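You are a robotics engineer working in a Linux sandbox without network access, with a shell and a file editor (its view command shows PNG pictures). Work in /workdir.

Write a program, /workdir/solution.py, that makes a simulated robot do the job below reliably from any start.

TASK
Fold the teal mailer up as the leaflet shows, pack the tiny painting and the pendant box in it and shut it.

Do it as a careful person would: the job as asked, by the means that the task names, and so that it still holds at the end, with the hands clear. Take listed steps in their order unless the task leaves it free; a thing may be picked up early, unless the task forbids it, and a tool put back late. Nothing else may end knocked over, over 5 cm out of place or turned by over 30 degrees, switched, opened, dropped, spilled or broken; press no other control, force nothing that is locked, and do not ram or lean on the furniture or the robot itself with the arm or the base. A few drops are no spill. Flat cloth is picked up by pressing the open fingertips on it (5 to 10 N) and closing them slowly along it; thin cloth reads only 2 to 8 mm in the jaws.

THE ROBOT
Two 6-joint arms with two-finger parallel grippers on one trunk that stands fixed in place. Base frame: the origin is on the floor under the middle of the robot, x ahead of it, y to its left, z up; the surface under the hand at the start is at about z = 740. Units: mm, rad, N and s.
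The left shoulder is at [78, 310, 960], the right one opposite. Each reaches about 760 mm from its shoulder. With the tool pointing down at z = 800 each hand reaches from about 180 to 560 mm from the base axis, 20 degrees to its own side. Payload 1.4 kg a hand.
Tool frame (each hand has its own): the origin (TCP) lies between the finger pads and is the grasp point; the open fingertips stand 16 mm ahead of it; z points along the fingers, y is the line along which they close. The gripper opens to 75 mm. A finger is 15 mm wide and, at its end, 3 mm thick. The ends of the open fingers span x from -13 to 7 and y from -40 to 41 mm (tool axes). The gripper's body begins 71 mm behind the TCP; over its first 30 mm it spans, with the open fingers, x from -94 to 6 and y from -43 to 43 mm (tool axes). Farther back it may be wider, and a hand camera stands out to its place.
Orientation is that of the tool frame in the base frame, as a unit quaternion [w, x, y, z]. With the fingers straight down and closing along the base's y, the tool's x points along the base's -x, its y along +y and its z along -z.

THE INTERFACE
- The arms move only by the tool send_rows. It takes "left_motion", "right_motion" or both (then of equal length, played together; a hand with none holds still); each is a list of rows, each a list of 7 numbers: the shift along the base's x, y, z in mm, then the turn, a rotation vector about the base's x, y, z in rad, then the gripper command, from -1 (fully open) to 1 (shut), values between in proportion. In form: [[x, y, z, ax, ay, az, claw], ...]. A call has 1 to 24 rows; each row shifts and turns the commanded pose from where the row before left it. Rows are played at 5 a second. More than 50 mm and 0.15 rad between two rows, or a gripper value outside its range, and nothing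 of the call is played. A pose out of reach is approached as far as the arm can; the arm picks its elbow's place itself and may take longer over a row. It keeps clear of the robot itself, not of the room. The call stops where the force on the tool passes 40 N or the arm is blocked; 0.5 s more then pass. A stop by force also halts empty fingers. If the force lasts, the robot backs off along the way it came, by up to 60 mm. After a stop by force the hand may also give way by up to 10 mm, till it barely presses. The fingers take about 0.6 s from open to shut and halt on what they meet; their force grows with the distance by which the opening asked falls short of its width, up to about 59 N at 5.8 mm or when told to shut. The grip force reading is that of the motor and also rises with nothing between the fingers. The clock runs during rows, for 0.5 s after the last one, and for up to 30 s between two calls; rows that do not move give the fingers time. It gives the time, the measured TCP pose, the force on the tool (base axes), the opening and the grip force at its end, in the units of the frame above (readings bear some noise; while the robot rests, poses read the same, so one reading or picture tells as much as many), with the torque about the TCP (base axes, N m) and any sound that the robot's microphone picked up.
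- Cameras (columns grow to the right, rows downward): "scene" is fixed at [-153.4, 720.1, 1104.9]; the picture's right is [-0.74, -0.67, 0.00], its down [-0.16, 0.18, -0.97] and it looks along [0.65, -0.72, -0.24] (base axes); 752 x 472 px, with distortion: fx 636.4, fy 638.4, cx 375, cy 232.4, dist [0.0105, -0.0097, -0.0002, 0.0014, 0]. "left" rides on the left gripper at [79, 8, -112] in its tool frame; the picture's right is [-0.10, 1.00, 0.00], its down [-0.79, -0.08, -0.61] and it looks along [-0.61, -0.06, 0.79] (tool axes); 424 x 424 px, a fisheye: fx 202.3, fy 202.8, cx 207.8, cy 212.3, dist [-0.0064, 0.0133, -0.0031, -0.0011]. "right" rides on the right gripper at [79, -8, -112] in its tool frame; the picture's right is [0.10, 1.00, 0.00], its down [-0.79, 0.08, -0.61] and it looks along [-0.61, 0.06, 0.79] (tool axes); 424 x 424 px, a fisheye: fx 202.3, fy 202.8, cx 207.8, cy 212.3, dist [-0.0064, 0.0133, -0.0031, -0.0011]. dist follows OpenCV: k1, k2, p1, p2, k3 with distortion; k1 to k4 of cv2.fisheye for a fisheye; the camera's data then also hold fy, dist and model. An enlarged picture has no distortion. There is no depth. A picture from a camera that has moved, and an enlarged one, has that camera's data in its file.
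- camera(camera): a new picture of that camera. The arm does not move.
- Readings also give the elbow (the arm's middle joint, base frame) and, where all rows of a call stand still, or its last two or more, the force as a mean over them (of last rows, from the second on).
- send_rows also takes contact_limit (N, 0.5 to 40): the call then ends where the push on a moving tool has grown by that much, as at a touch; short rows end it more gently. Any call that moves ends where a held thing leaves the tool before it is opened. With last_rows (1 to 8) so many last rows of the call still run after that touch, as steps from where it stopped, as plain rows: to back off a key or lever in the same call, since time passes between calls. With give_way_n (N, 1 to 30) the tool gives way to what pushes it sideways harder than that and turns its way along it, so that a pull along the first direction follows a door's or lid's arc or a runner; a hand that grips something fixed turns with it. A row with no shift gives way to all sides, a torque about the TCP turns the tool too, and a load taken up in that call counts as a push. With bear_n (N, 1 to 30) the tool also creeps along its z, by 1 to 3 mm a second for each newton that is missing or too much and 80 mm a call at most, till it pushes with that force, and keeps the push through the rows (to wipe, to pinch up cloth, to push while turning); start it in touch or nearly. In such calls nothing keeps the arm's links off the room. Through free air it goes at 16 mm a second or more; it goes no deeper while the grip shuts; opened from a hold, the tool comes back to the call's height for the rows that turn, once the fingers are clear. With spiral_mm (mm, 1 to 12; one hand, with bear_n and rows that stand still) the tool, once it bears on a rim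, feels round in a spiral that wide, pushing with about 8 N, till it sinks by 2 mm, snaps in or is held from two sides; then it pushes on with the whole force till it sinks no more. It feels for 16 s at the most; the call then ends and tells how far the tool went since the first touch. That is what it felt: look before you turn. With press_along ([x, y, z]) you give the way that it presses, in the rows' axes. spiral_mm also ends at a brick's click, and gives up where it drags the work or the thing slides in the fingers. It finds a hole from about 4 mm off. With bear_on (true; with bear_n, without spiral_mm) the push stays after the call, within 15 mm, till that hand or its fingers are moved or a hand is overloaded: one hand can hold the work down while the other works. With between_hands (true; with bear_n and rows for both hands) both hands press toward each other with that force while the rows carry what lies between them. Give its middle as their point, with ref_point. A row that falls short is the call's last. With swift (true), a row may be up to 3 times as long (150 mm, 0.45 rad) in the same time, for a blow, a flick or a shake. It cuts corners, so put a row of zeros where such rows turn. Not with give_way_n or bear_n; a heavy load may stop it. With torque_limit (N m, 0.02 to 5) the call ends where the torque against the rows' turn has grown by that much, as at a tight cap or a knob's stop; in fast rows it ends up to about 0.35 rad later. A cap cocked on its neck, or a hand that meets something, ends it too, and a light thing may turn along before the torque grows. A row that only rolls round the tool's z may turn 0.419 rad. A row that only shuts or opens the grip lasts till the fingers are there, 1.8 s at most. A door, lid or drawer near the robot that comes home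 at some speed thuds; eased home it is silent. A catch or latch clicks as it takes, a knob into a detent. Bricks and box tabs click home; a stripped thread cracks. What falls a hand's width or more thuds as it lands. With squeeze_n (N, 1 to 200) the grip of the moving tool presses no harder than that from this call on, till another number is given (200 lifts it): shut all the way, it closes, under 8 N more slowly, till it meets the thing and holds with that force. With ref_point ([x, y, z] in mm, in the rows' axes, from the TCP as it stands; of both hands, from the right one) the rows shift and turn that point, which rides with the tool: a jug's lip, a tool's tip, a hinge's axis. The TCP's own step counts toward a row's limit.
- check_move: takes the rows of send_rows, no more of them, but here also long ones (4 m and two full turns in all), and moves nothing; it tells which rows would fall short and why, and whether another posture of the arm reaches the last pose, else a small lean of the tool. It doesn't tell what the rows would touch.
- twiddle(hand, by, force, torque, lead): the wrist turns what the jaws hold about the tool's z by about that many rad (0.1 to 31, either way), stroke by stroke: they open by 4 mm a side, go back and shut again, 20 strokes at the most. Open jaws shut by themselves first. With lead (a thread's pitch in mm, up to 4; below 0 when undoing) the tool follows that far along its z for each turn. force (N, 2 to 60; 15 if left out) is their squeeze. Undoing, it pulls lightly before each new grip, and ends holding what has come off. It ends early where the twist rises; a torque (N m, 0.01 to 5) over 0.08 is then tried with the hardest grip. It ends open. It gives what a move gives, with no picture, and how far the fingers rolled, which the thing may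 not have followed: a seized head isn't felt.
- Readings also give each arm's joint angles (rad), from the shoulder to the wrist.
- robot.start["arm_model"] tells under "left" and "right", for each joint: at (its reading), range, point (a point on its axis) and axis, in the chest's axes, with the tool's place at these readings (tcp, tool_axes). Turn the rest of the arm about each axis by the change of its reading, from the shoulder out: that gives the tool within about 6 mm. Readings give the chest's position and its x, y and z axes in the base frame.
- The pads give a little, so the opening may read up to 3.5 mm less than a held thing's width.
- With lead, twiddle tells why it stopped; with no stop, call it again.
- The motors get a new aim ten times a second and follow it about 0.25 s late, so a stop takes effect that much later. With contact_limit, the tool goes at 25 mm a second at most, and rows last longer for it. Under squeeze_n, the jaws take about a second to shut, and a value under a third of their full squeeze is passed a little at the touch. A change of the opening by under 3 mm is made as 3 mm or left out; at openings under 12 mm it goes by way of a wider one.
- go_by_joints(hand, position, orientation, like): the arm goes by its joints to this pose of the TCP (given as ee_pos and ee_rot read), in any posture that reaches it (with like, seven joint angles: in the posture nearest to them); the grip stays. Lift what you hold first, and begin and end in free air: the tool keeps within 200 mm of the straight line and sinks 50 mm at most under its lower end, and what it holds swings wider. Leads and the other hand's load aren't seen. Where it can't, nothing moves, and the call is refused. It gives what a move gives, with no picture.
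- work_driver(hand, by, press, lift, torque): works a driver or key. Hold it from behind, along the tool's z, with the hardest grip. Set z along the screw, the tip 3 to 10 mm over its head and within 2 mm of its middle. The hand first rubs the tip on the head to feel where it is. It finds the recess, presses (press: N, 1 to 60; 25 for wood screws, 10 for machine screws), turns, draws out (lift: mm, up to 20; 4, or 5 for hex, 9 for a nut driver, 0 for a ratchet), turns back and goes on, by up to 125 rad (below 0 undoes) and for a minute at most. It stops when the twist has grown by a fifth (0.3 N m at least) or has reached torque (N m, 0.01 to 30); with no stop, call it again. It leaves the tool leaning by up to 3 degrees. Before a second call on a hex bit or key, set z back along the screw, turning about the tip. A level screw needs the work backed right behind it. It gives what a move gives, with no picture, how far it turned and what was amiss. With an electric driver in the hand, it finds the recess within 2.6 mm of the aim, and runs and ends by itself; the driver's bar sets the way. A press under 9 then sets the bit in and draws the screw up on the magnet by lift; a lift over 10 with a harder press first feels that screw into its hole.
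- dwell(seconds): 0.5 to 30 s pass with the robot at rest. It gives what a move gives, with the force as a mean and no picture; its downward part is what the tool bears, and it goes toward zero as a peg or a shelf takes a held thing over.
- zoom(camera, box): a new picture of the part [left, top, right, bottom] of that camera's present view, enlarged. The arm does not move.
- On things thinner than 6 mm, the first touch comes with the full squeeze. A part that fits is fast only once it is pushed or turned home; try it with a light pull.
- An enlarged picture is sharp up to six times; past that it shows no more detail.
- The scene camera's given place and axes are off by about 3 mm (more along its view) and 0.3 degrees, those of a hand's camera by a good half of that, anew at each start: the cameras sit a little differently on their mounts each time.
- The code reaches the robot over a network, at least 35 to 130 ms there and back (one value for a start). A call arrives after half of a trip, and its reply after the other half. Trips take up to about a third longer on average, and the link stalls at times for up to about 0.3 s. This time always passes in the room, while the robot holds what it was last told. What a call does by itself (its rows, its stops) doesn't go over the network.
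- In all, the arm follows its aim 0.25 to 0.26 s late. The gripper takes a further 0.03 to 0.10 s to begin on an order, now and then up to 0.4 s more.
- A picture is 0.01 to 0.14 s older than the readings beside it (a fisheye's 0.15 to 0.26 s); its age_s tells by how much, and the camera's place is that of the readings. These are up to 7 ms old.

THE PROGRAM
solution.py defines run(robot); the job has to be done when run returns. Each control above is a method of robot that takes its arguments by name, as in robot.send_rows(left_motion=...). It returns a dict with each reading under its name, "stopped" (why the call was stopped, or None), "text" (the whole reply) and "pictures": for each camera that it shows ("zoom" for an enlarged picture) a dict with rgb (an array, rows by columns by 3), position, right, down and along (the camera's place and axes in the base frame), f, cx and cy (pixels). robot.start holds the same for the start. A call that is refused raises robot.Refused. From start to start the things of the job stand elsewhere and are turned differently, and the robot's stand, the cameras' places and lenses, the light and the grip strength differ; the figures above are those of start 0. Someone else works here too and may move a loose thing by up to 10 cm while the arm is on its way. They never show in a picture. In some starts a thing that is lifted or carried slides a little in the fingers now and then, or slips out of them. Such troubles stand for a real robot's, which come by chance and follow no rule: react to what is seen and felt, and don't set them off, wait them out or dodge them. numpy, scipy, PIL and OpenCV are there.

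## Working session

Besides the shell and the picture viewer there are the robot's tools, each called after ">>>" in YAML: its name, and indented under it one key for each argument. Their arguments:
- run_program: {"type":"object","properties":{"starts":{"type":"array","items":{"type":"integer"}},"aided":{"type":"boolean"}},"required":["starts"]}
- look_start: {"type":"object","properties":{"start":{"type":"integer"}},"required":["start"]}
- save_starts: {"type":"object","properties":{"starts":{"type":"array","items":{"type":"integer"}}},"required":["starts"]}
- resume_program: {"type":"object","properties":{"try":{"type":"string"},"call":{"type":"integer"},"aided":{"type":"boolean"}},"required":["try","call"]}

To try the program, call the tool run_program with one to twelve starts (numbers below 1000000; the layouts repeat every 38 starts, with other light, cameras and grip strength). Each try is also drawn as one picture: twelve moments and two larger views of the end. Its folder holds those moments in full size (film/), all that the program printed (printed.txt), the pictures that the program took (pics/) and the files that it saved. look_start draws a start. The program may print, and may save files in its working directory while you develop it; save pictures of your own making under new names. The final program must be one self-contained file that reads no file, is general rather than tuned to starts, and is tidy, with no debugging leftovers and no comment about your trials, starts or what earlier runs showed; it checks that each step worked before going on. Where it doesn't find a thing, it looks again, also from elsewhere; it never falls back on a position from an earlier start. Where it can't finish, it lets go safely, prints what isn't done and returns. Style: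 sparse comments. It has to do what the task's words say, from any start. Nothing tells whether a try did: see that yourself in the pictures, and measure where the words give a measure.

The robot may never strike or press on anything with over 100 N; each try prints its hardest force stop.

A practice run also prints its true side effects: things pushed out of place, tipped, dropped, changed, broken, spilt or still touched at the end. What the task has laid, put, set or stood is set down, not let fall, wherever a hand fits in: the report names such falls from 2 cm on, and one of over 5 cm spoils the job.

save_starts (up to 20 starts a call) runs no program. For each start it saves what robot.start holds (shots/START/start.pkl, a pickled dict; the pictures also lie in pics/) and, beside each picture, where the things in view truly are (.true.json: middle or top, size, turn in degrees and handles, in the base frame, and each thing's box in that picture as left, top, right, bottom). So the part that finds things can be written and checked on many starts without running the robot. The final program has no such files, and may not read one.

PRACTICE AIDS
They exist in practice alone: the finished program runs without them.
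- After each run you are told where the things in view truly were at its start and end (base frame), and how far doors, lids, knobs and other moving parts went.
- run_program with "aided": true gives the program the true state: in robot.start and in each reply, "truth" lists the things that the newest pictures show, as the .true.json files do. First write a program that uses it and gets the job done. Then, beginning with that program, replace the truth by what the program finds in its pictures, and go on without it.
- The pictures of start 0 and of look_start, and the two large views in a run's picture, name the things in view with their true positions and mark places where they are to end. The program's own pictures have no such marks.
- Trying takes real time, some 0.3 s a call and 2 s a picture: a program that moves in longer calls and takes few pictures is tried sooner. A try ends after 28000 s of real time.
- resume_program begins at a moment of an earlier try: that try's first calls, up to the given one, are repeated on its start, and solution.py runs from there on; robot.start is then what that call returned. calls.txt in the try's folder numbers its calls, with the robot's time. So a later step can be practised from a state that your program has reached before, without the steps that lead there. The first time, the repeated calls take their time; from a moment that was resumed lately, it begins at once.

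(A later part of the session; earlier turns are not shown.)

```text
truly, parts that move: teal mailer left front ear turns from 90 (shut) to 0 (open) degrees: -0 at the start, -3.9 to 139 on the way, 89.5 at the end; teal mailer left outer wall turns from 90 (shut) to 0 (open) degrees: -0 at the start, -0 to 90.4 on the way, 89.5 at the end; teal mailer left wall top turns from 90 (shut) to 0 (open) degrees: -0 at the start, -0 to 99.4 on the way, 92.2 at the end; teal mailer left inner wall turns from 90 (shut) to 0 (open) degrees: 0 at the start, 0 to 105.6 on the way, 87.1 at the end; teal mailer front wall turns from 90 (shut) to 0 (open) degrees: 0 at the start, 0 to 136.6 on the way, 89.4 at the end; teal mailer left back ear turns from 90 (shut) to 0 (open) degrees: 0 at the start, -6.2 to 132.7 on the way, 89.5 at the end; teal mailer back wall turns from 90 (shut) to 0 (open) degrees: -0 at the start, -0 to 137.8 on the way, 91 at the end; teal mailer right front ear turns from 90 (shut) to 0 (open) degrees: -0 at the start, -3.9 to 141 on the way, 89.5 at the end
Trouble with shutting the lid: the wings did not go in.
The mailer is folded, packed and shut.

start 90: the program ran to its end; ended at 864 s after 552 calls; force stops 0; side effects: none; picture: runs/087_start90/film.png
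truly, at the start (base frame, mm): teal mailer middle [494.0, 26.0, 741.0], turned -179.0 degrees; tiny painting middle [358.0, 342.0, 748.0], turned 168.0 degrees; teal mailer inside top [494.0, 22.0, 743.0], turned -179.0 degrees; pendant box middle [413.0, -342.0, 749.0], turned -75.0 degrees; teal mailer right inner wall middle [311.0, 22.0, 741.0], turned to 0.0 degrees (shut 90.0, open 0.0); teal mailer right wall top middle [343.0, 23.0, 741.0], turned to 0.0 degrees (shut 90.0, open 0.0); teal mailer right front ear middle [383.0, 106.0, 741.0], turned to -0.0 degrees (shut 90.0, open 0.0); teal mailer right outer wall middle [376.0, 23.0, 741.0], turned to -0.0 degrees (shut 90.0, open 0.0); teal mailer right back ear middle [387.0, -59.0, 741.0], turned to 0.0 degrees (shut 90.0, open 0.0); teal mailer right lid wing middle [399.0, -142.0, 741.0], turned to 0.0 degrees (shut 90.0, open 0.0); teal mailer front wall middle [492.0, 109.0, 741.0], turned to 0.0 degrees (shut 90.0, open 0.0); teal mailer back wall middle [496.0, -57.0, 741.0], turned to -0.0 degrees (shut 90.0, open 0.0); teal mailer lid middle [498.0, -139.0, 741.0], turned to -0.0 degrees (shut 90.0, open 0.0); teal mailer tuck flap middle [500.0, -217.0, 741.0], turned to -0.0 degrees (shut 90.0, open 0.0); teal mailer left lid wing middle [597.0, -137.0, 741.0], turned to 0.0 degrees (shut 90.0, open 0.0); teal mailer left front ear middle [601.0, 111.0, 741.0], turned to -0.0 degrees (shut 90.0, open 0.0)
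truly, at the end (base frame, mm): teal mailer middle [428.0, 9.0, 741.0], turned -87.0 degrees; teal mailer left wall top middle [424.0, 95.0, 801.0], turned to 89.8 degrees (shut 90.0, open 0.0); teal mailer left outer wall middle [424.0, 98.0, 771.0], turned to 89.5 degrees (shut 90.0, open 0.0); teal mailer left front ear middle [394.0, 93.0, 770.0], turned to 89.5 degrees (shut 90.0, open 0.0); teal mailer right wall top middle [432.0, -76.0, 800.0], turned to 92.2 degrees (shut 90.0, open 0.0); teal mailer left lid wing middle [426.0, 87.0, 777.0], turned to 88.4 degrees (shut 90.0, open 0.0); teal mailer left inner wall middle [424.0, 91.0, 772.0], turned to 90.0 degrees (shut 90.0, open 0.0); teal mailer right outer wall middle [432.0, -79.0, 771.0], turned to 89.5 degrees (shut 90.0, open 0.0); teal mailer right inner wall middle [432.0, -72.0, 771.0], turned to 87.1 degrees (shut 90.0, open 0.0); teal mailer right lid wing middle [432.0, -68.0, 777.0], turned to 88.9 degrees (shut 90.0, open 0.0); teal mailer lid middle [429.0, 10.0, 798.0], turned to 91.5 degrees (shut 90.0, open 0.0); teal mailer front wall middle [374.0, 7.0, 771.0], turned to 89.4 degrees (shut 90.0, open 0.0); teal mailer tuck flap middle [377.0, 7.0, 770.0], turned to 88.1 degrees (shut 90.0, open 0.0); teal mailer back wall middle [481.0, 12.0, 771.0], turned to 91.1 degrees (shut 90.0, open 0.0)
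truly, parts that move: teal mailer right inner wall turns from 90 (shut) to 0 (open) degrees: 0 at the start, 0 to 109 on the way, 87.1 at the end; teal mailer right wall top turns from 90 (shut) to 0 (open) degrees: 0 at the start, 0 to 99.1 on the way, 92.2 at the end; teal mailer right front ear turns from 90 (shut) to 0 (open) degrees: -0 at the start, -3.2 to 140.5 on the way, 89.5 at the end; teal mailer right outer wall turns from 90 (shut) to 0 (open) degrees: -0 at the start, -0 to 90.4 on the way, 89.5 at the end; teal mailer right back ear turns from 90 (shut) to 0 (open) degrees: 0 at the start, -5.4 to 136.6 on the way, 89.5 at the end; teal mailer right lid wing turns from 90 (shut) to 0 (open) degrees: 0 at the start, 0 to 102.2 on the way, 88.9 at the end; teal mailer front wall turns from 90 (shut) to 0 (open) degrees: 0 at the start, 0 to 136.2 on the way, 89.4 at the end; teal mailer back wall turns from 90 (shut) to 0 (open) degrees: -0 at the start, -0 to 137.4 on the way, 91.1 at the end
The mailer is folded, packed and shut.

start 91: the program ran to its end; ended at 890 s after 575 calls; force stops 0; side effects: none; picture: runs/087_start91/film.png
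truly, at the start (base frame, mm): teal mailer middle [501.0, -78.0, 741.0], turned 137.0 degrees; tiny painting middle [358.0, 242.0, 748.0], turned -61.0 degrees; teal mailer inside top [499.0, -81.0, 743.0], turned 137.0 degrees; pendant box middle [554.0, -369.0, 749.0], turned 69.0 degrees; teal mailer right inner wall middle [368.0, 48.0, 741.0], turned to 0.0 degrees (shut 90.0, open 0.0); teal mailer right wall top middle [392.0, 25.0, 741.0], turned to 0.0 degrees (shut 90.0, open 0.0); teal mailer right outer wall middle [416.0, 3.0, 741.0], turned to -0.0 degrees (shut 90.0, open 0.0); teal mailer right back ear middle [366.0, -63.0, 741.0], turned to 0.0 degrees (shut 90.0, open 0.0); teal mailer right front ear middle [479.0, 56.0, 741.0], turned to -0.0 degrees (shut 90.0, open 0.0); teal mailer right lid wing middle [316.0, -131.0, 741.0], turned to 0.0 degrees (shut 90.0, open 0.0); teal mailer back wall middle [444.0, -139.0, 741.0], turned to -0.0 degrees (shut 90.0, open 0.0); teal mailer front wall middle [559.0, -18.0, 741.0], turned to 0.0 degrees (shut 90.0, open 0.0); teal mailer lid middle [388.0, -199.0, 741.0], turned to -0.0 degrees (shut 90.0, open 0.0); teal mailer tuck flap middle [334.0, -255.0, 741.0], turned to -0.0 degrees (shut 90.0, open 0.0); teal mailer left lid wing middle [459.0, -267.0, 741.0], turned to 0.0 degrees (shut 90.0, open 0.0); teal mailer left back ear middle [524.0, -213.0, 741.0], turned to 0.0 degrees (shut 90.0, open 0.0)
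truly, at the end (base frame, mm): teal mailer middle [435.0, 12.0, 741.0], turned -91.0 degrees; teal mailer left wall top middle [436.0, 97.0, 800.0], turned to 91.8 degrees (shut 90.0, open 0.0); teal mailer right wall top middle [433.0, -73.0, 800.0], turned to 92.0 degrees (shut 90.0, open 0.0); teal mailer left outer wall middle [436.0, 100.0, 771.0], turned to 89.5 degrees (shut 90.0, open 0.0); teal mailer left lid wing middle [437.0, 89.0, 777.0], turned to 88.9 degrees (shut 90.0, open 0.0); teal mailer left inner wall middle [436.0, 93.0, 771.0], turned to 87.5 degrees (shut 90.0, open 0.0); teal mailer right outer wall middle [433.0, -77.0, 771.0], turned to 89.5 degrees (shut 90.0, open 0.0); teal mailer right inner wall middle [433.0, -70.0, 771.0], turned to 87.3 degrees (shut 90.0, open 0.0); teal mailer right lid wing middle [434.0, -66.0, 777.0], turned to 88.9 degrees (shut 90.0, open 0.0); teal mailer lid middle [435.0, 12.0, 798.0], turned to 91.5 degrees (shut 90.0, open 0.0); teal mailer front wall middle [380.0, 12.0, 771.0], turned to 89.4 degrees (shut 90.0, open 0.0); teal mailer tuck flap middle [383.0, 12.0, 770.0], turned to 88.1 degrees (shut 90.0, open 0.0); teal mailer back wall middle [488.0, 11.0, 771.0], turned to 91.1 degrees (shut 90.0, open 0.0)
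truly, parts that move: teal mailer right inner wall turns from 90 (shut) to 0 (open) degrees: 0 at the start, 0 to 108.5 on the way, 87.3 at the end; teal mailer right wall top turns from 90 (shut) to 0 (open) degrees: 0 at the start, 0 to 99.4 on the way, 92 at the end; teal mailer right outer wall turns from 90 (shut) to 0 (open) degrees: -0 at the start, -0 to 90.4 on the way, 89.5 at the end; teal mailer right back ear turns from 90 (shut) to 0 (open) degrees: 0 at the start, -8 to 139.1 on the way, 89.5 at the end; teal mailer right front ear turns from 90 (shut) to 0 (open) degrees: -0 at the start, -3.9 to 144.8 on the way, 89.5 at the end; teal mailer right lid wing turns from 90 (shut) to 0 (open) degrees: 0 at the start, 0 to 101.1 on the way, 88.9 at the end; teal mailer back wall turns from 90 (shut) to 0 (open) degrees: -0 at the start, -0 to 138.7 on the way, 91.1 at the end; teal mailer front wall turns from 90 (shut) to 0 (open) degrees: 0 at the start, 0 to 136.6 on the way, 89.4 at the end
The mailer is folded, packed and shut.

start 92: the program ran to its end; ended at 892 s after 577 calls; force stops 0; side effects: none; picture: runs/087_start92/film.png
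truly, at the start (base frame, mm): teal mailer middle [449.0, -36.0, 741.0], turned -144.0 degrees; tiny painting middle [431.0, 232.0, 748.0], turned -17.0 degrees; teal mailer inside top [452.0, -39.0, 743.0], turned -144.0 degrees; pendant box middle [391.0, -285.0, 749.0], turned 169.0 degrees; teal mailer right inner wall middle [301.0, -144.0, 741.0], turned to 0.0 degrees (shut 90.0, open 0.0); teal mailer right wall top middle [327.0, -125.0, 741.0], turned to 0.0 degrees (shut 90.0, open 0.0); teal mailer right back ear middle [410.0, -166.0, 741.0], turned to 0.0 degrees (shut 90.0, open 0.0); teal mailer right outer wall middle [354.0, -105.0, 741.0], turned to -0.0 degrees (shut 90.0, open 0.0); teal mailer right lid wing middle [467.0, -228.0, 741.0], turned to 0.0 degrees (shut 90.0, open 0.0); teal mailer right front ear middle [313.0, -33.0, 741.0], turned to -0.0 degrees (shut 90.0, open 0.0); teal mailer back wall middle [498.0, -104.0, 741.0], turned to -0.0 degrees (shut 90.0, open 0.0); teal mailer lid middle [546.0, -170.0, 741.0], turned to -0.0 degrees (shut 90.0, open 0.0); teal mailer front wall middle [400.0, 31.0, 741.0], turned to 0.0 degrees (shut 90.0, open 0.0); teal mailer tuck flap middle [592.0, -233.0, 741.0], turned to -0.0 degrees (shut 90.0, open 0.0); teal mailer left back ear middle [585.0, -39.0, 741.0], turned to 0.0 degrees (shut 90.0, open 0.0); teal mailer left lid wing middle [627.0, -113.0, 741.0], turned to 0.0 degrees (shut 90.0, open 0.0)
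truly, at the end (base frame, mm): teal mailer middle [428.0, 5.0, 741.0], turned -92.0 degrees; teal mailer left wall top middle [431.0, 91.0, 801.0], turned to 88.3 degrees (shut 90.0, open 0.0); teal mailer right wall top middle [426.0, -80.0, 801.0], turned to 87.5 degrees (shut 90.0, open 0.0); teal mailer left outer wall middle [431.0, 94.0, 771.0], turned to 89.5 degrees (shut 90.0, open 0.0); teal mailer left inner wall middle [431.0, 87.0, 772.0], turned to 91.2 degrees (shut 90.0, open 0.0); teal mailer left lid wing middle [432.0, 83.0, 777.0], turned to 88.7 degrees (shut 90.0, open 0.0); teal mailer right outer wall middle [426.0, -83.0, 771.0], turned to 89.5 degrees (shut 90.0, open 0.0); teal mailer right inner wall middle [426.0, -76.0, 772.0], turned to 91.8 degrees (shut 90.0, open 0.0); teal mailer lid middle [429.0, 5.0, 798.0], turned to 91.5 degrees (shut 90.0, open 0.0); teal mailer front wall middle [374.0, 7.0, 771.0], turned to 89.4 degrees (shut 90.0, open 0.0); teal mailer tuck flap middle [377.0, 7.0, 770.0], turned to 88.1 degrees (shut 90.0, open 0.0); teal mailer back wall middle [482.0, 4.0, 771.0], turned to 91.1 degrees (shut 90.0, open 0.0)
truly, parts that move: teal mailer right inner wall turns from 90 (shut) to 0 (open) degrees: 0 at the start, 0 to 108.7 on the way, 91.8 at the end; teal mailer right wall top turns from 90 (shut) to 0 (open) degrees: 0 at the start, 0 to 99.4 on the way, 87.5 at the end; teal mailer right back ear turns from 90 (shut) to 0 (open) degrees: 0 at the start, -6.2 to 136.6 on the way, 89.5 at the end; teal mailer right outer wall turns from 90 (shut) to 0 (open) degrees: -0 at the start, -0 to 90.4 on the way, 89.5 at the end; teal mailer right lid wing turns from 90 (shut) to 0 (open) degrees: 0 at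 the start, 0 to 101.8 on the way, 88.9 at the end; teal mailer right front ear turns from 90 (shut) to 0 (open) degrees: -0 at the start, -5.9 to 142.8 on the way, 89.5 at the end; teal mailer back wall turns from 90 (shut) to 0 (open) degrees: -0 at the start, -0 to 137.8 on the way, 91.1 at the end; teal mailer lid turns from 90 (shut) to 0 (open) degrees: -0 at the start, -17.8 to 91.5 on the way, 91.5 at the end
The mailer is folded, packed and shut.

start 93: the program ran to its end; ended at 1546 s after 1156 calls; force stops 0; side effects: none; picture: runs/087_start93/film.png
truly, at the start (base frame, mm): teal mailer middle [474.0, 10.0, 741.0], turned 104.0 degrees; tiny painting middle [431.0, 354.0, 748.0], turned -124.0 degrees; teal mailer inside top [470.0, 9.0, 743.0], turned 104.0 degrees; pendant box middle [442.0, -279.0, 749.0], turned -39.0 degrees; teal mailer left lid wing middle [336.0, -125.0, 741.0], turned to 0.0 degrees (shut 90.0, open 0.0); teal mailer lid middle [313.0, -29.0, 741.0], turned to -0.0 degrees (shut 90.0, open 0.0); teal mailer right back ear middle [369.0, 96.0, 741.0], turned to 0.0 degrees (shut 90.0, open 0.0); teal mailer right inner wall middle [431.0, 188.0, 741.0], turned to 0.0 degrees (shut 90.0, open 0.0); teal mailer right wall top middle [439.0, 157.0, 741.0], turned to 0.0 degrees (shut 90.0, open 0.0); teal mailer tuck flap middle [238.0, -48.0, 741.0], turned to -0.0 degrees (shut 90.0, open 0.0); teal mailer right outer wall middle [446.0, 125.0, 741.0], turned to -0.0 degrees (shut 90.0, open 0.0); teal mailer left back ear middle [420.0, -115.0, 741.0], turned to 0.0 degrees (shut 90.0, open 0.0); teal mailer back wall middle [393.0, -10.0, 741.0], turned to -0.0 degrees (shut 90.0, open 0.0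); teal mailer right lid wing middle [290.0, 67.0, 741.0], turned to 0.0 degrees (shut 90.0, open 0.0); teal mailer right front ear middle [528.0, 135.0, 741.0], turned to -0.0 degrees (shut 90.0, open 0.0); teal mailer left outer wall middle [502.0, -105.0, 741.0], turned to -0.0 degrees (shut 90.0, open 0.0)
truly, at the end (base frame, mm): teal mailer middle [426.0, -1.0, 741.0], turned -93.0 degrees; tiny painting middle [521.0, 397.0, 748.0], turned 180.0 degrees; teal mailer inside top [430.0, -1.0, 743.0], turned -93.0 degrees; pendant box middle [515.0, -400.0, 749.0], turned 0.0 degrees; teal mailer right wall top middle [419.0, -127.0, 791.0], turned to 29.4 degrees (shut 90.0, open 0.0); teal mailer right inner wall middle [421.0, -101.0, 807.0], turned to 74.0 degrees (shut 90.0, open 0.0); teal mailer right lid wing middle [500.0, -104.0, 850.0], turned to 0.0 degrees (shut 90.0, open 0.0); teal mailer left wall top middle [433.0, 142.0, 750.0], turned to 148.6 degrees (shut 90.0, open 0.0); teal mailer left lid wing middle [510.0, 93.0, 850.0], turned to 0.1 degrees (shut 90.0, open 0.0); teal mailer right outer wall middle [420.0, -108.0, 765.0], turned to 51.3 degrees (shut 90.0, open 0.0); teal mailer left front ear middle [394.0, 86.0, 774.0], turned to 88.7 degrees (shut 90.0, open 0.0); teal mailer left outer wall middle [432.0, 117.0, 745.0], turned to 6.8 degrees (shut 90.0, open 0.0); teal mailer left inner wall middle [431.0, 111.0, 748.0], turned to 31.4 degrees (shut 90.0, open 0.0); teal mailer right front ear middle [385.0, -87.0, 774.0], turned to 83.7 degrees (shut 90.0, open 0.0); teal mailer right back ear middle [458.0, -93.0, 774.0], turned to 77.9 degrees (shut 90.0, open 0.0); teal mailer left back ear middle [467.0, 86.0, 774.0], turned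 to 80.1 degrees (shut 90.0, open 0.0)
truly, parts that move: teal mailer left lid wing turns from 90 (shut) to 0 (open) degrees: 0 at the start, -0.1 to 0.1 on the way, 0.1 at the end; teal mailer lid turns from 90 (shut) to 0 (open) degrees: -0 at the start, -21.4 to 32.8 on the way, -1.6 at the end; teal mailer right back ear turns from 90 (shut) to 0 (open) degrees: 0 at the start, -5.3 to 131.4 on the way, 77.9 at the end; teal mailer right inner wall turns from 90 (shut) to 0 (open) degrees: 0 at the start, 0 to 124.3 on the way, 74 at the end; teal mailer right wall top turns from 90 (shut) to 0 (open) degrees: 0 at the start, 0 to 60.1 on the way, 29.4 at the end; teal mailer tuck flap turns from 90 (shut) to 0 (open) degrees: -0 at the start, -2.3 to 6.4 on the way, -0.9 at the end; teal mailer right outer wall turns from 90 (shut) to 0 (open) degrees: -0 at the start, -0 to 92.6 on the way, 51.3 at the end; teal mailer left back ear turns from 90 (shut) to 0 (open) degrees: 0 at the start, -5.3 to 136.3 on the way, 80.1 at the end
Trouble with the first side wall: the robot is in its own way.
Trouble with the first side wall: a side wall did not come up.
Trouble with the first side wall: the front wall fell back.
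Trouble with the first side wall: it did not come out right.
Trouble with the second side wall: it did not come out right.
Trouble with the second side wall: it did not come out right.
Trouble with the second side wall: it did not come out right.
Trouble with the second side wall: it did not come out right.
Not done: the second side wall, packing, the wings and the tuck, shutting the lid.

start 94: the program ran to its end; ended at 886 s after 575 calls; force stops 0; side effects: none; picture: runs/087_start94/film.png
truly, at the start (base frame, mm): teal mailer middle [389.0, 40.0, 741.0], turned 30.0 degrees; tiny painting middle [535.0, 243.0, 748.0], turned 178.0 degrees; teal mailer inside top [387.0, 43.0, 743.0], turned 30.0 degrees; pendant box middle [477.0, -192.0, 749.0], turned 113.0 degrees; teal mailer lid middle [307.0, 184.0, 741.0], turned to -0.0 degrees (shut 90.0, open 0.0); teal mailer right lid wing middle [392.0, 233.0, 741.0], turned to 0.0 degrees (shut 90.0, open 0.0); teal mailer tuck flap middle [268.0, 251.0, 741.0], turned to -0.0 degrees (shut 90.0, open 0.0); teal mailer back wall middle [348.0, 113.0, 741.0], turned to -0.0 degrees (shut 90.0, open 0.0); teal mailer right back ear middle [443.0, 165.0, 741.0], turned to 0.0 degrees (shut 90.0, open 0.0); teal mailer left lid wing middle [221.0, 135.0, 741.0], turned to 0.0 degrees (shut 90.0, open 0.0); teal mailer left back ear middle [254.0, 57.0, 741.0], turned to 0.0 degrees (shut 90.0, open 0.0); teal mailer right outer wall middle [492.0, 99.0, 741.0], turned to -0.0 degrees (shut 90.0, open 0.0); teal mailer right wall top middle [520.0, 115.0, 741.0], turned to 0.0 degrees (shut 90.0, open 0.0); teal mailer right inner wall middle [548.0, 131.0, 741.0], turned to 0.0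 degrees (shut 90.0, open 0.0); teal mailer left outer wall middle [287.0, -19.0, 741.0], turned to -0.0 degrees (shut 90.0, open 0.0); teal mailer left wall top middle [258.0, -35.0, 741.0], turned to -0.0 degrees (shut 90.0, open 0.0)
truly, at the end (base frame, mm): teal mailer middle [433.0, 2.0, 741.0], turned -91.0 degrees; teal mailer right wall top middle [432.0, -83.0, 800.0], turned to 90.8 degrees (shut 90.0, open 0.0); teal mailer left wall top middle [434.0, 87.0, 800.0], turned to 90.7 degrees (shut 90.0, open 0.0); teal mailer right outer wall middle [431.0, -87.0, 771.0], turned to 89.5 degrees (shut 90.0, open 0.0); teal mailer right lid wing middle [433.0, -75.0, 777.0], turned to 88.8 degrees (shut 90.0, open 0.0); teal mailer right inner wall middle [432.0, -79.0, 771.0], turned to 88.6 degrees (shut 90.0, open 0.0); teal mailer left outer wall middle [434.0, 91.0, 771.0], turned to 89.5 degrees (shut 90.0, open 0.0); teal mailer left inner wall middle [434.0, 83.0, 771.0], turned to 88.6 degrees (shut 90.0, open 0.0); teal mailer lid middle [433.0, 2.0, 798.0], turned to 91.5 degrees (shut 90.0, open 0.0); teal mailer front wall middle [378.0, 3.0, 771.0], turned to 89.4 degrees (shut 90.0, open 0.0); teal mailer tuck flap middle [381.0, 3.0, 770.0], turned to 88.1 degrees (shut 90.0, open 0.0); teal mailer back wall middle [486.0, 1.0, 771.0], turned to 91.1 degrees (shut 90.0, open 0.0)
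truly, parts that move: teal mailer lid turns from 90 (shut) to 0 (open) degrees: -0 at the start, -18.9 to 91.5 on the way, 91.5 at the end; teal mailer right lid wing turns from 90 (shut) to 0 (open) degrees: 0 at the start, 0 to 103.5 on the way, 88.8 at the end; teal mailer tuck flap turns from 90 (shut) to 0 (open) degrees: -0 at the start, -2.5 to 128.1 on the way, 88.1 at the end; teal mailer back wall turns from 90 (shut) to 0 (open) degrees: -0 at the start, -0 to 138.7 on the way, 91.1 at the end; teal mailer right back ear turns from 90 (shut) to 0 (open) degrees: 0 at the start, -8 to 135.2 on the way, 89.5 at the end; teal mailer left lid wing turns from 90 (shut) to 0 (open) degrees: 0 at the start, 0 to 101 on the way, 88.9 at the end; teal mailer left back ear turns from 90 (shut) to 0 (open) degrees: 0 at the start, -8 to 138.4 on the way, 89.5 at the end; teal mailer right outer wall turns from 90 (shut) to 0 (open) degrees: -0 at the start, -0 to 90.4 on the way, 89.5 at the end
The mailer is folded, packed and shut.

start 96: the program ran to its end; ended at 957 s after 581 calls; force stops 0; side effects: none; picture: runs/087_start96/film.png
truly, at the start (base frame, mm): teal mailer middle [387.0, 27.0, 741.0], turned -67.0 degrees; tiny painting middle [432.0, 270.0, 748.0], turned -173.0 degrees; teal mailer inside top [391.0, 28.0, 743.0], turned -67.0 degrees; pendant box middle [278.0, -373.0, 749.0], turned -75.0 degrees; teal mailer right front ear middle [354.0, -106.0, 741.0], turned to -0.0 degrees (shut 90.0, open 0.0); teal mailer front wall middle [311.0, -6.0, 741.0], turned to 0.0 degrees (shut 90.0, open 0.0); teal mailer right outer wall middle [433.0, -82.0, 741.0], turned to -0.0 degrees (shut 90.0, open 0.0); teal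 mailer left outer wall middle [341.0, 135.0, 741.0], turned to -0.0 degrees (shut 90.0, open 0.0); teal mailer right wall top middle [446.0, -112.0, 741.0], turned to 0.0 degrees (shut 90.0, open 0.0); teal mailer left wall top middle [328.0, 165.0, 741.0], turned to 0.0 degrees (shut 90.0, open 0.0); teal mailer left front ear middle [269.0, 95.0, 741.0], turned to -0.0 degrees (shut 90.0, open 0.0); teal mailer right inner wall middle [458.0, -142.0, 741.0], turned to 0.0 degrees (shut 90.0, open 0.0); teal mailer left inner wall middle [316.0, 195.0, 741.0], turned to 0.0 degrees (shut 90.0, open 0.0); teal mailer left back ear middle [420.0, 159.0, 741.0], turned to 0.0 degrees (shut 90.0, open 0.0); teal mailer back wall middle [464.0, 59.0, 741.0], turned to -0.0 degrees (shut 90.0, open 0.0); teal mailer right back ear middle [505.0, -42.0, 741.0], turned to 0.0 degrees (shut 90.0, open 0.0)
truly, at the end (base frame, mm): teal mailer middle [432.0, 0.0, 741.0], turned -90.0 degrees; teal mailer right wall top middle [431.0, -85.0, 801.0], turned to 88.7 degrees (shut 90.0, open 0.0); teal mailer left wall top middle [433.0, 85.0, 801.0], turned to 87.3 degrees (shut 90.0, open 0.0); teal mailer right outer wall middle [431.0, -89.0, 771.0], turned to 89.5 degrees (shut 90.0, open 0.0); teal mailer left outer wall middle [433.0, 88.0, 771.0], turned to 89.5 degrees (shut 90.0, open 0.0); teal mailer right inner wall middle [431.0, -82.0, 772.0], turned to 90.6 degrees (shut 90.0, open 0.0); teal mailer right lid wing middle [432.0, -78.0, 777.0], turned to 88.9 degrees (shut 90.0, open 0.0); teal mailer left inner wall middle [433.0, 81.0, 772.0], turned to 92.0 degrees (shut 90.0, open 0.0); teal mailer left lid wing middle [434.0, 77.0, 777.0], turned to 88.9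 degrees (shut 90.0, open 0.0); teal mailer lid middle [432.0, 0.0, 798.0], turned to 91.5 degrees (shut 90.0, open 0.0); teal mailer front wall middle [378.0, 0.0, 771.0], turned to 89.3 degrees (shut 90.0, open 0.0); teal mailer tuck flap middle [381.0, 0.0, 770.0], turned to 88.1 degrees (shut 90.0, open 0.0); teal mailer back wall middle [485.0, -1.0, 771.0], turned to 91.1 degrees (shut 90.0, open 0.0); leaflet middle [732.0, -117.0, 873.0], turned -97.0 degrees
truly, parts that move: teal mailer right front ear turns from 90 (shut) to 0 (open) degrees: -0 at the start, -5.3 to 137.2 on the way, 89.5 at the end; teal mailer front wall turns from 90 (shut) to 0 (open) degrees: 0 at the start, 0 to 137.3 on the way, 89.3 at the end; teal mailer right outer wall turns from 90 (shut) to 0 (open) degrees: -0 at the start, -0 to 90.4 on the way, 89.5 at the end; teal mailer left outer wall turns from 90 (shut) to 0 (open) degrees: -0 at the start, -0 to 90.4 on the way, 89.5 at the end; teal mailer right wall top turns from 90 (shut) to 0 (open) degrees: 0 at the start, 0 to 98.7 on the way, 88.7 at the end; teal mailer left wall top turns from 90 (shut) to 0 (open) degrees: 0 at the start, 0 to 99.4 on the way, 87.3 at the end; teal mailer left front ear turns from 90 (shut) to 0 (open) degrees: -0 at the start, -5.3 to 142.1 on the way, 89.5 at the end; teal mailer right inner wall turns from 90 (shut) to 0 (open) degrees: 0 at the start, 0 to 105.6 on the way, 90.6 at the end
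The mailer is folded, packed and shut.
```

```bash
cd /workdir; ls runs/087_start93 | head; ls runs/087_start93/pics | wc -l; head -c 1200 runs/087_start93/calls.txt; grep -n -i "meet\|stopped" runs/087_start93/calls.txt | head
```

```text
calls.txt
film
film.png
pics
printed.txt
solution.py
590
1 2.0 s send_rows
2 3.1 s dwell
3 4.2 s dwell
4 4.2 s camera
5 4.2 s camera
6 6.7 s zoom
7 9.1 s send_rows
8 10.2 s dwell
9 11.2 s dwell
10 11.2 s camera
11 11.3 s camera
12 13.6 s send_rows
13 14.7 s dwell
14 15.7 s dwell
15 15.8 s camera
16 15.8 s camera
17 17.6 s send_rows
18 18.7 s dwell
19 19.7 s dwell
20 19.8 s camera
21 19.8 s camera
22 21.9 s send_rows
23 22.9 s dwell
24 23.9 s dwell
25 24.0 s camera
26 24.1 s camera
27 27.3 s send_rows
28 28.4 s dwell
29 29.4 s dwell
30 29.5 s camera
31 29.5 s camera
32 31.6 s send_rows
33 32.6 s dwell
34 33.7 s dwell
35 33.7 s camera
36 33.8 s camera
37 35.4 s send_rows
38 36.4 s dwell
39 37.5 s dwell
40 37.5 s camera
41 37.6 s camera
42 39.2 s send_rows
43 40.2 s dwell
44 41.3 s dwell
45 41.3 s camera
46 41.4 s camera
47 41.4 s zoom
48 59.3 s send_rows
49 60.3 s dwell
50 62.7 s send_rows
51 63.8 s dwell
52 64.8 s dwell
53 64.9 s camera
54 64.9 s camera
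55 67.2 s send_rows
56 70.6 s send_rows
57 72.0 s send_rows
58 74.7 s send_rows
59 76.2 s send_rows
60 78.0 s send_rows
61 79.2 s send_rows
62 80.2 s dwell
63 80.3 s camera
64 80.3 s camera
65 82.7 s send_rows
66 83.8 s dwell
67 84.8 s dwell
68 84.9 s camera
69 84.9 s camera
70 87.3 s send
```

View /workdir/runs/087_start93/film.png

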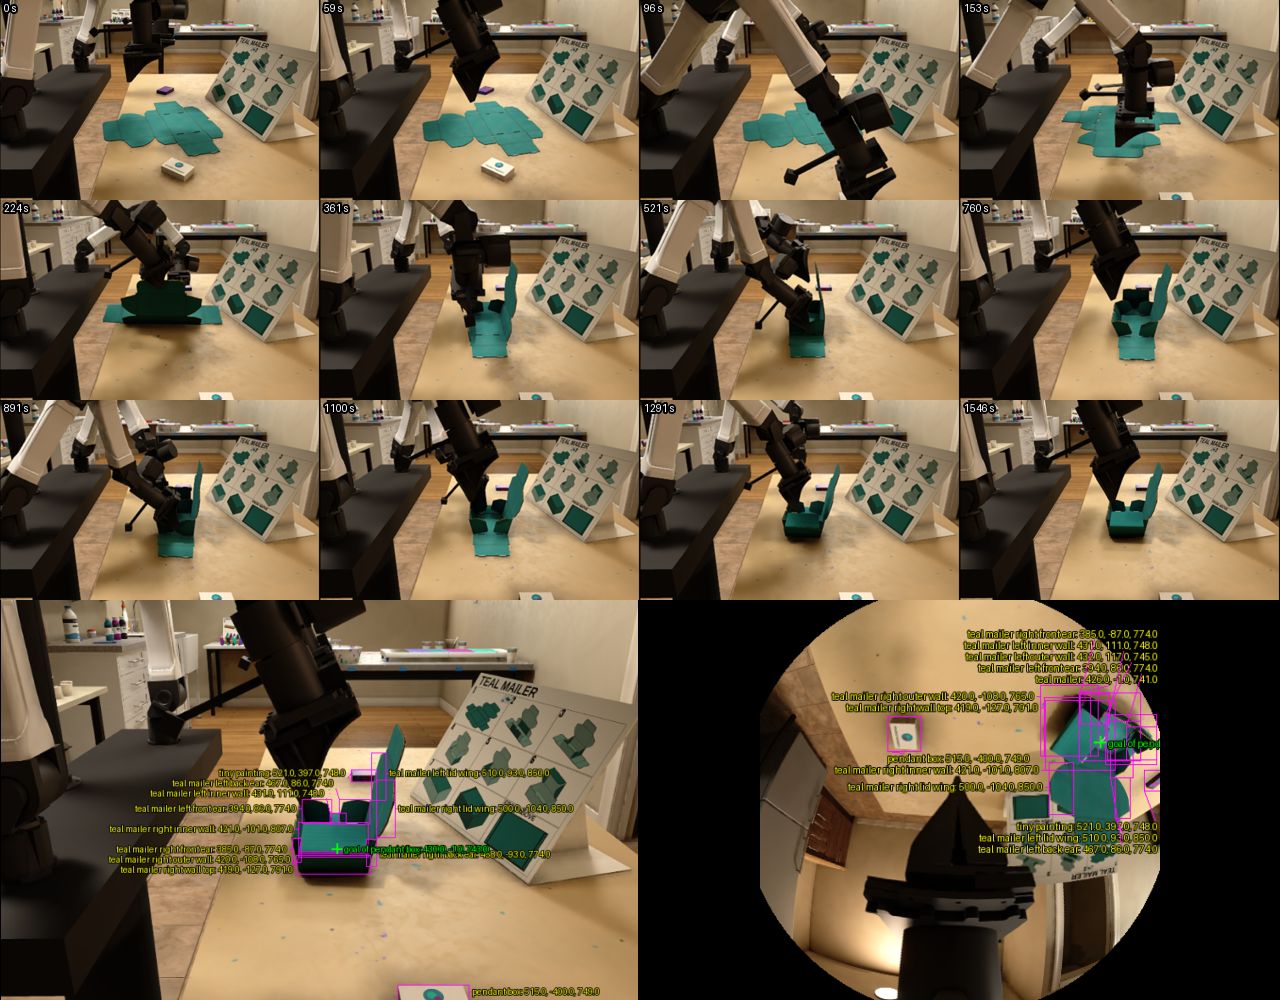

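```bash
cd /workdir && ls && wc -l parts/*.py && cmp final.py solution.py && echo same
```

```text
__pycache__
bk.py
build.py
cal.py
calib.pkl
dev
dry.py
dry2.py
dry3.py
dry4.py
ed.py
endv.py
fb.py
final.py
fit0.py
fr.py
itm.py
last.sh
lg.sh
mont.py
parts
pic.py
pics
plot.py
res.sh
runs
shots
sm.py
snap.py
solution.py
src.py
start0
states
svy.py
t.py
t2.py
tab.py
tr.py
v
  375 parts/10_base.py
  110 parts/20_mailer.py
  228 parts/30_vision.py
  138 parts/35_table.py
  100 parts/40_eyes.py
  124 parts/50_hand.py
   85 parts/60_job.py
  144 parts/65_goods.py
  141 parts/70_drag.py
  156 parts/75_walls.py
  242 parts/80_sides.py
  242 parts/85_shut.py
   46 parts/90_run.py
 2131 total
same
```

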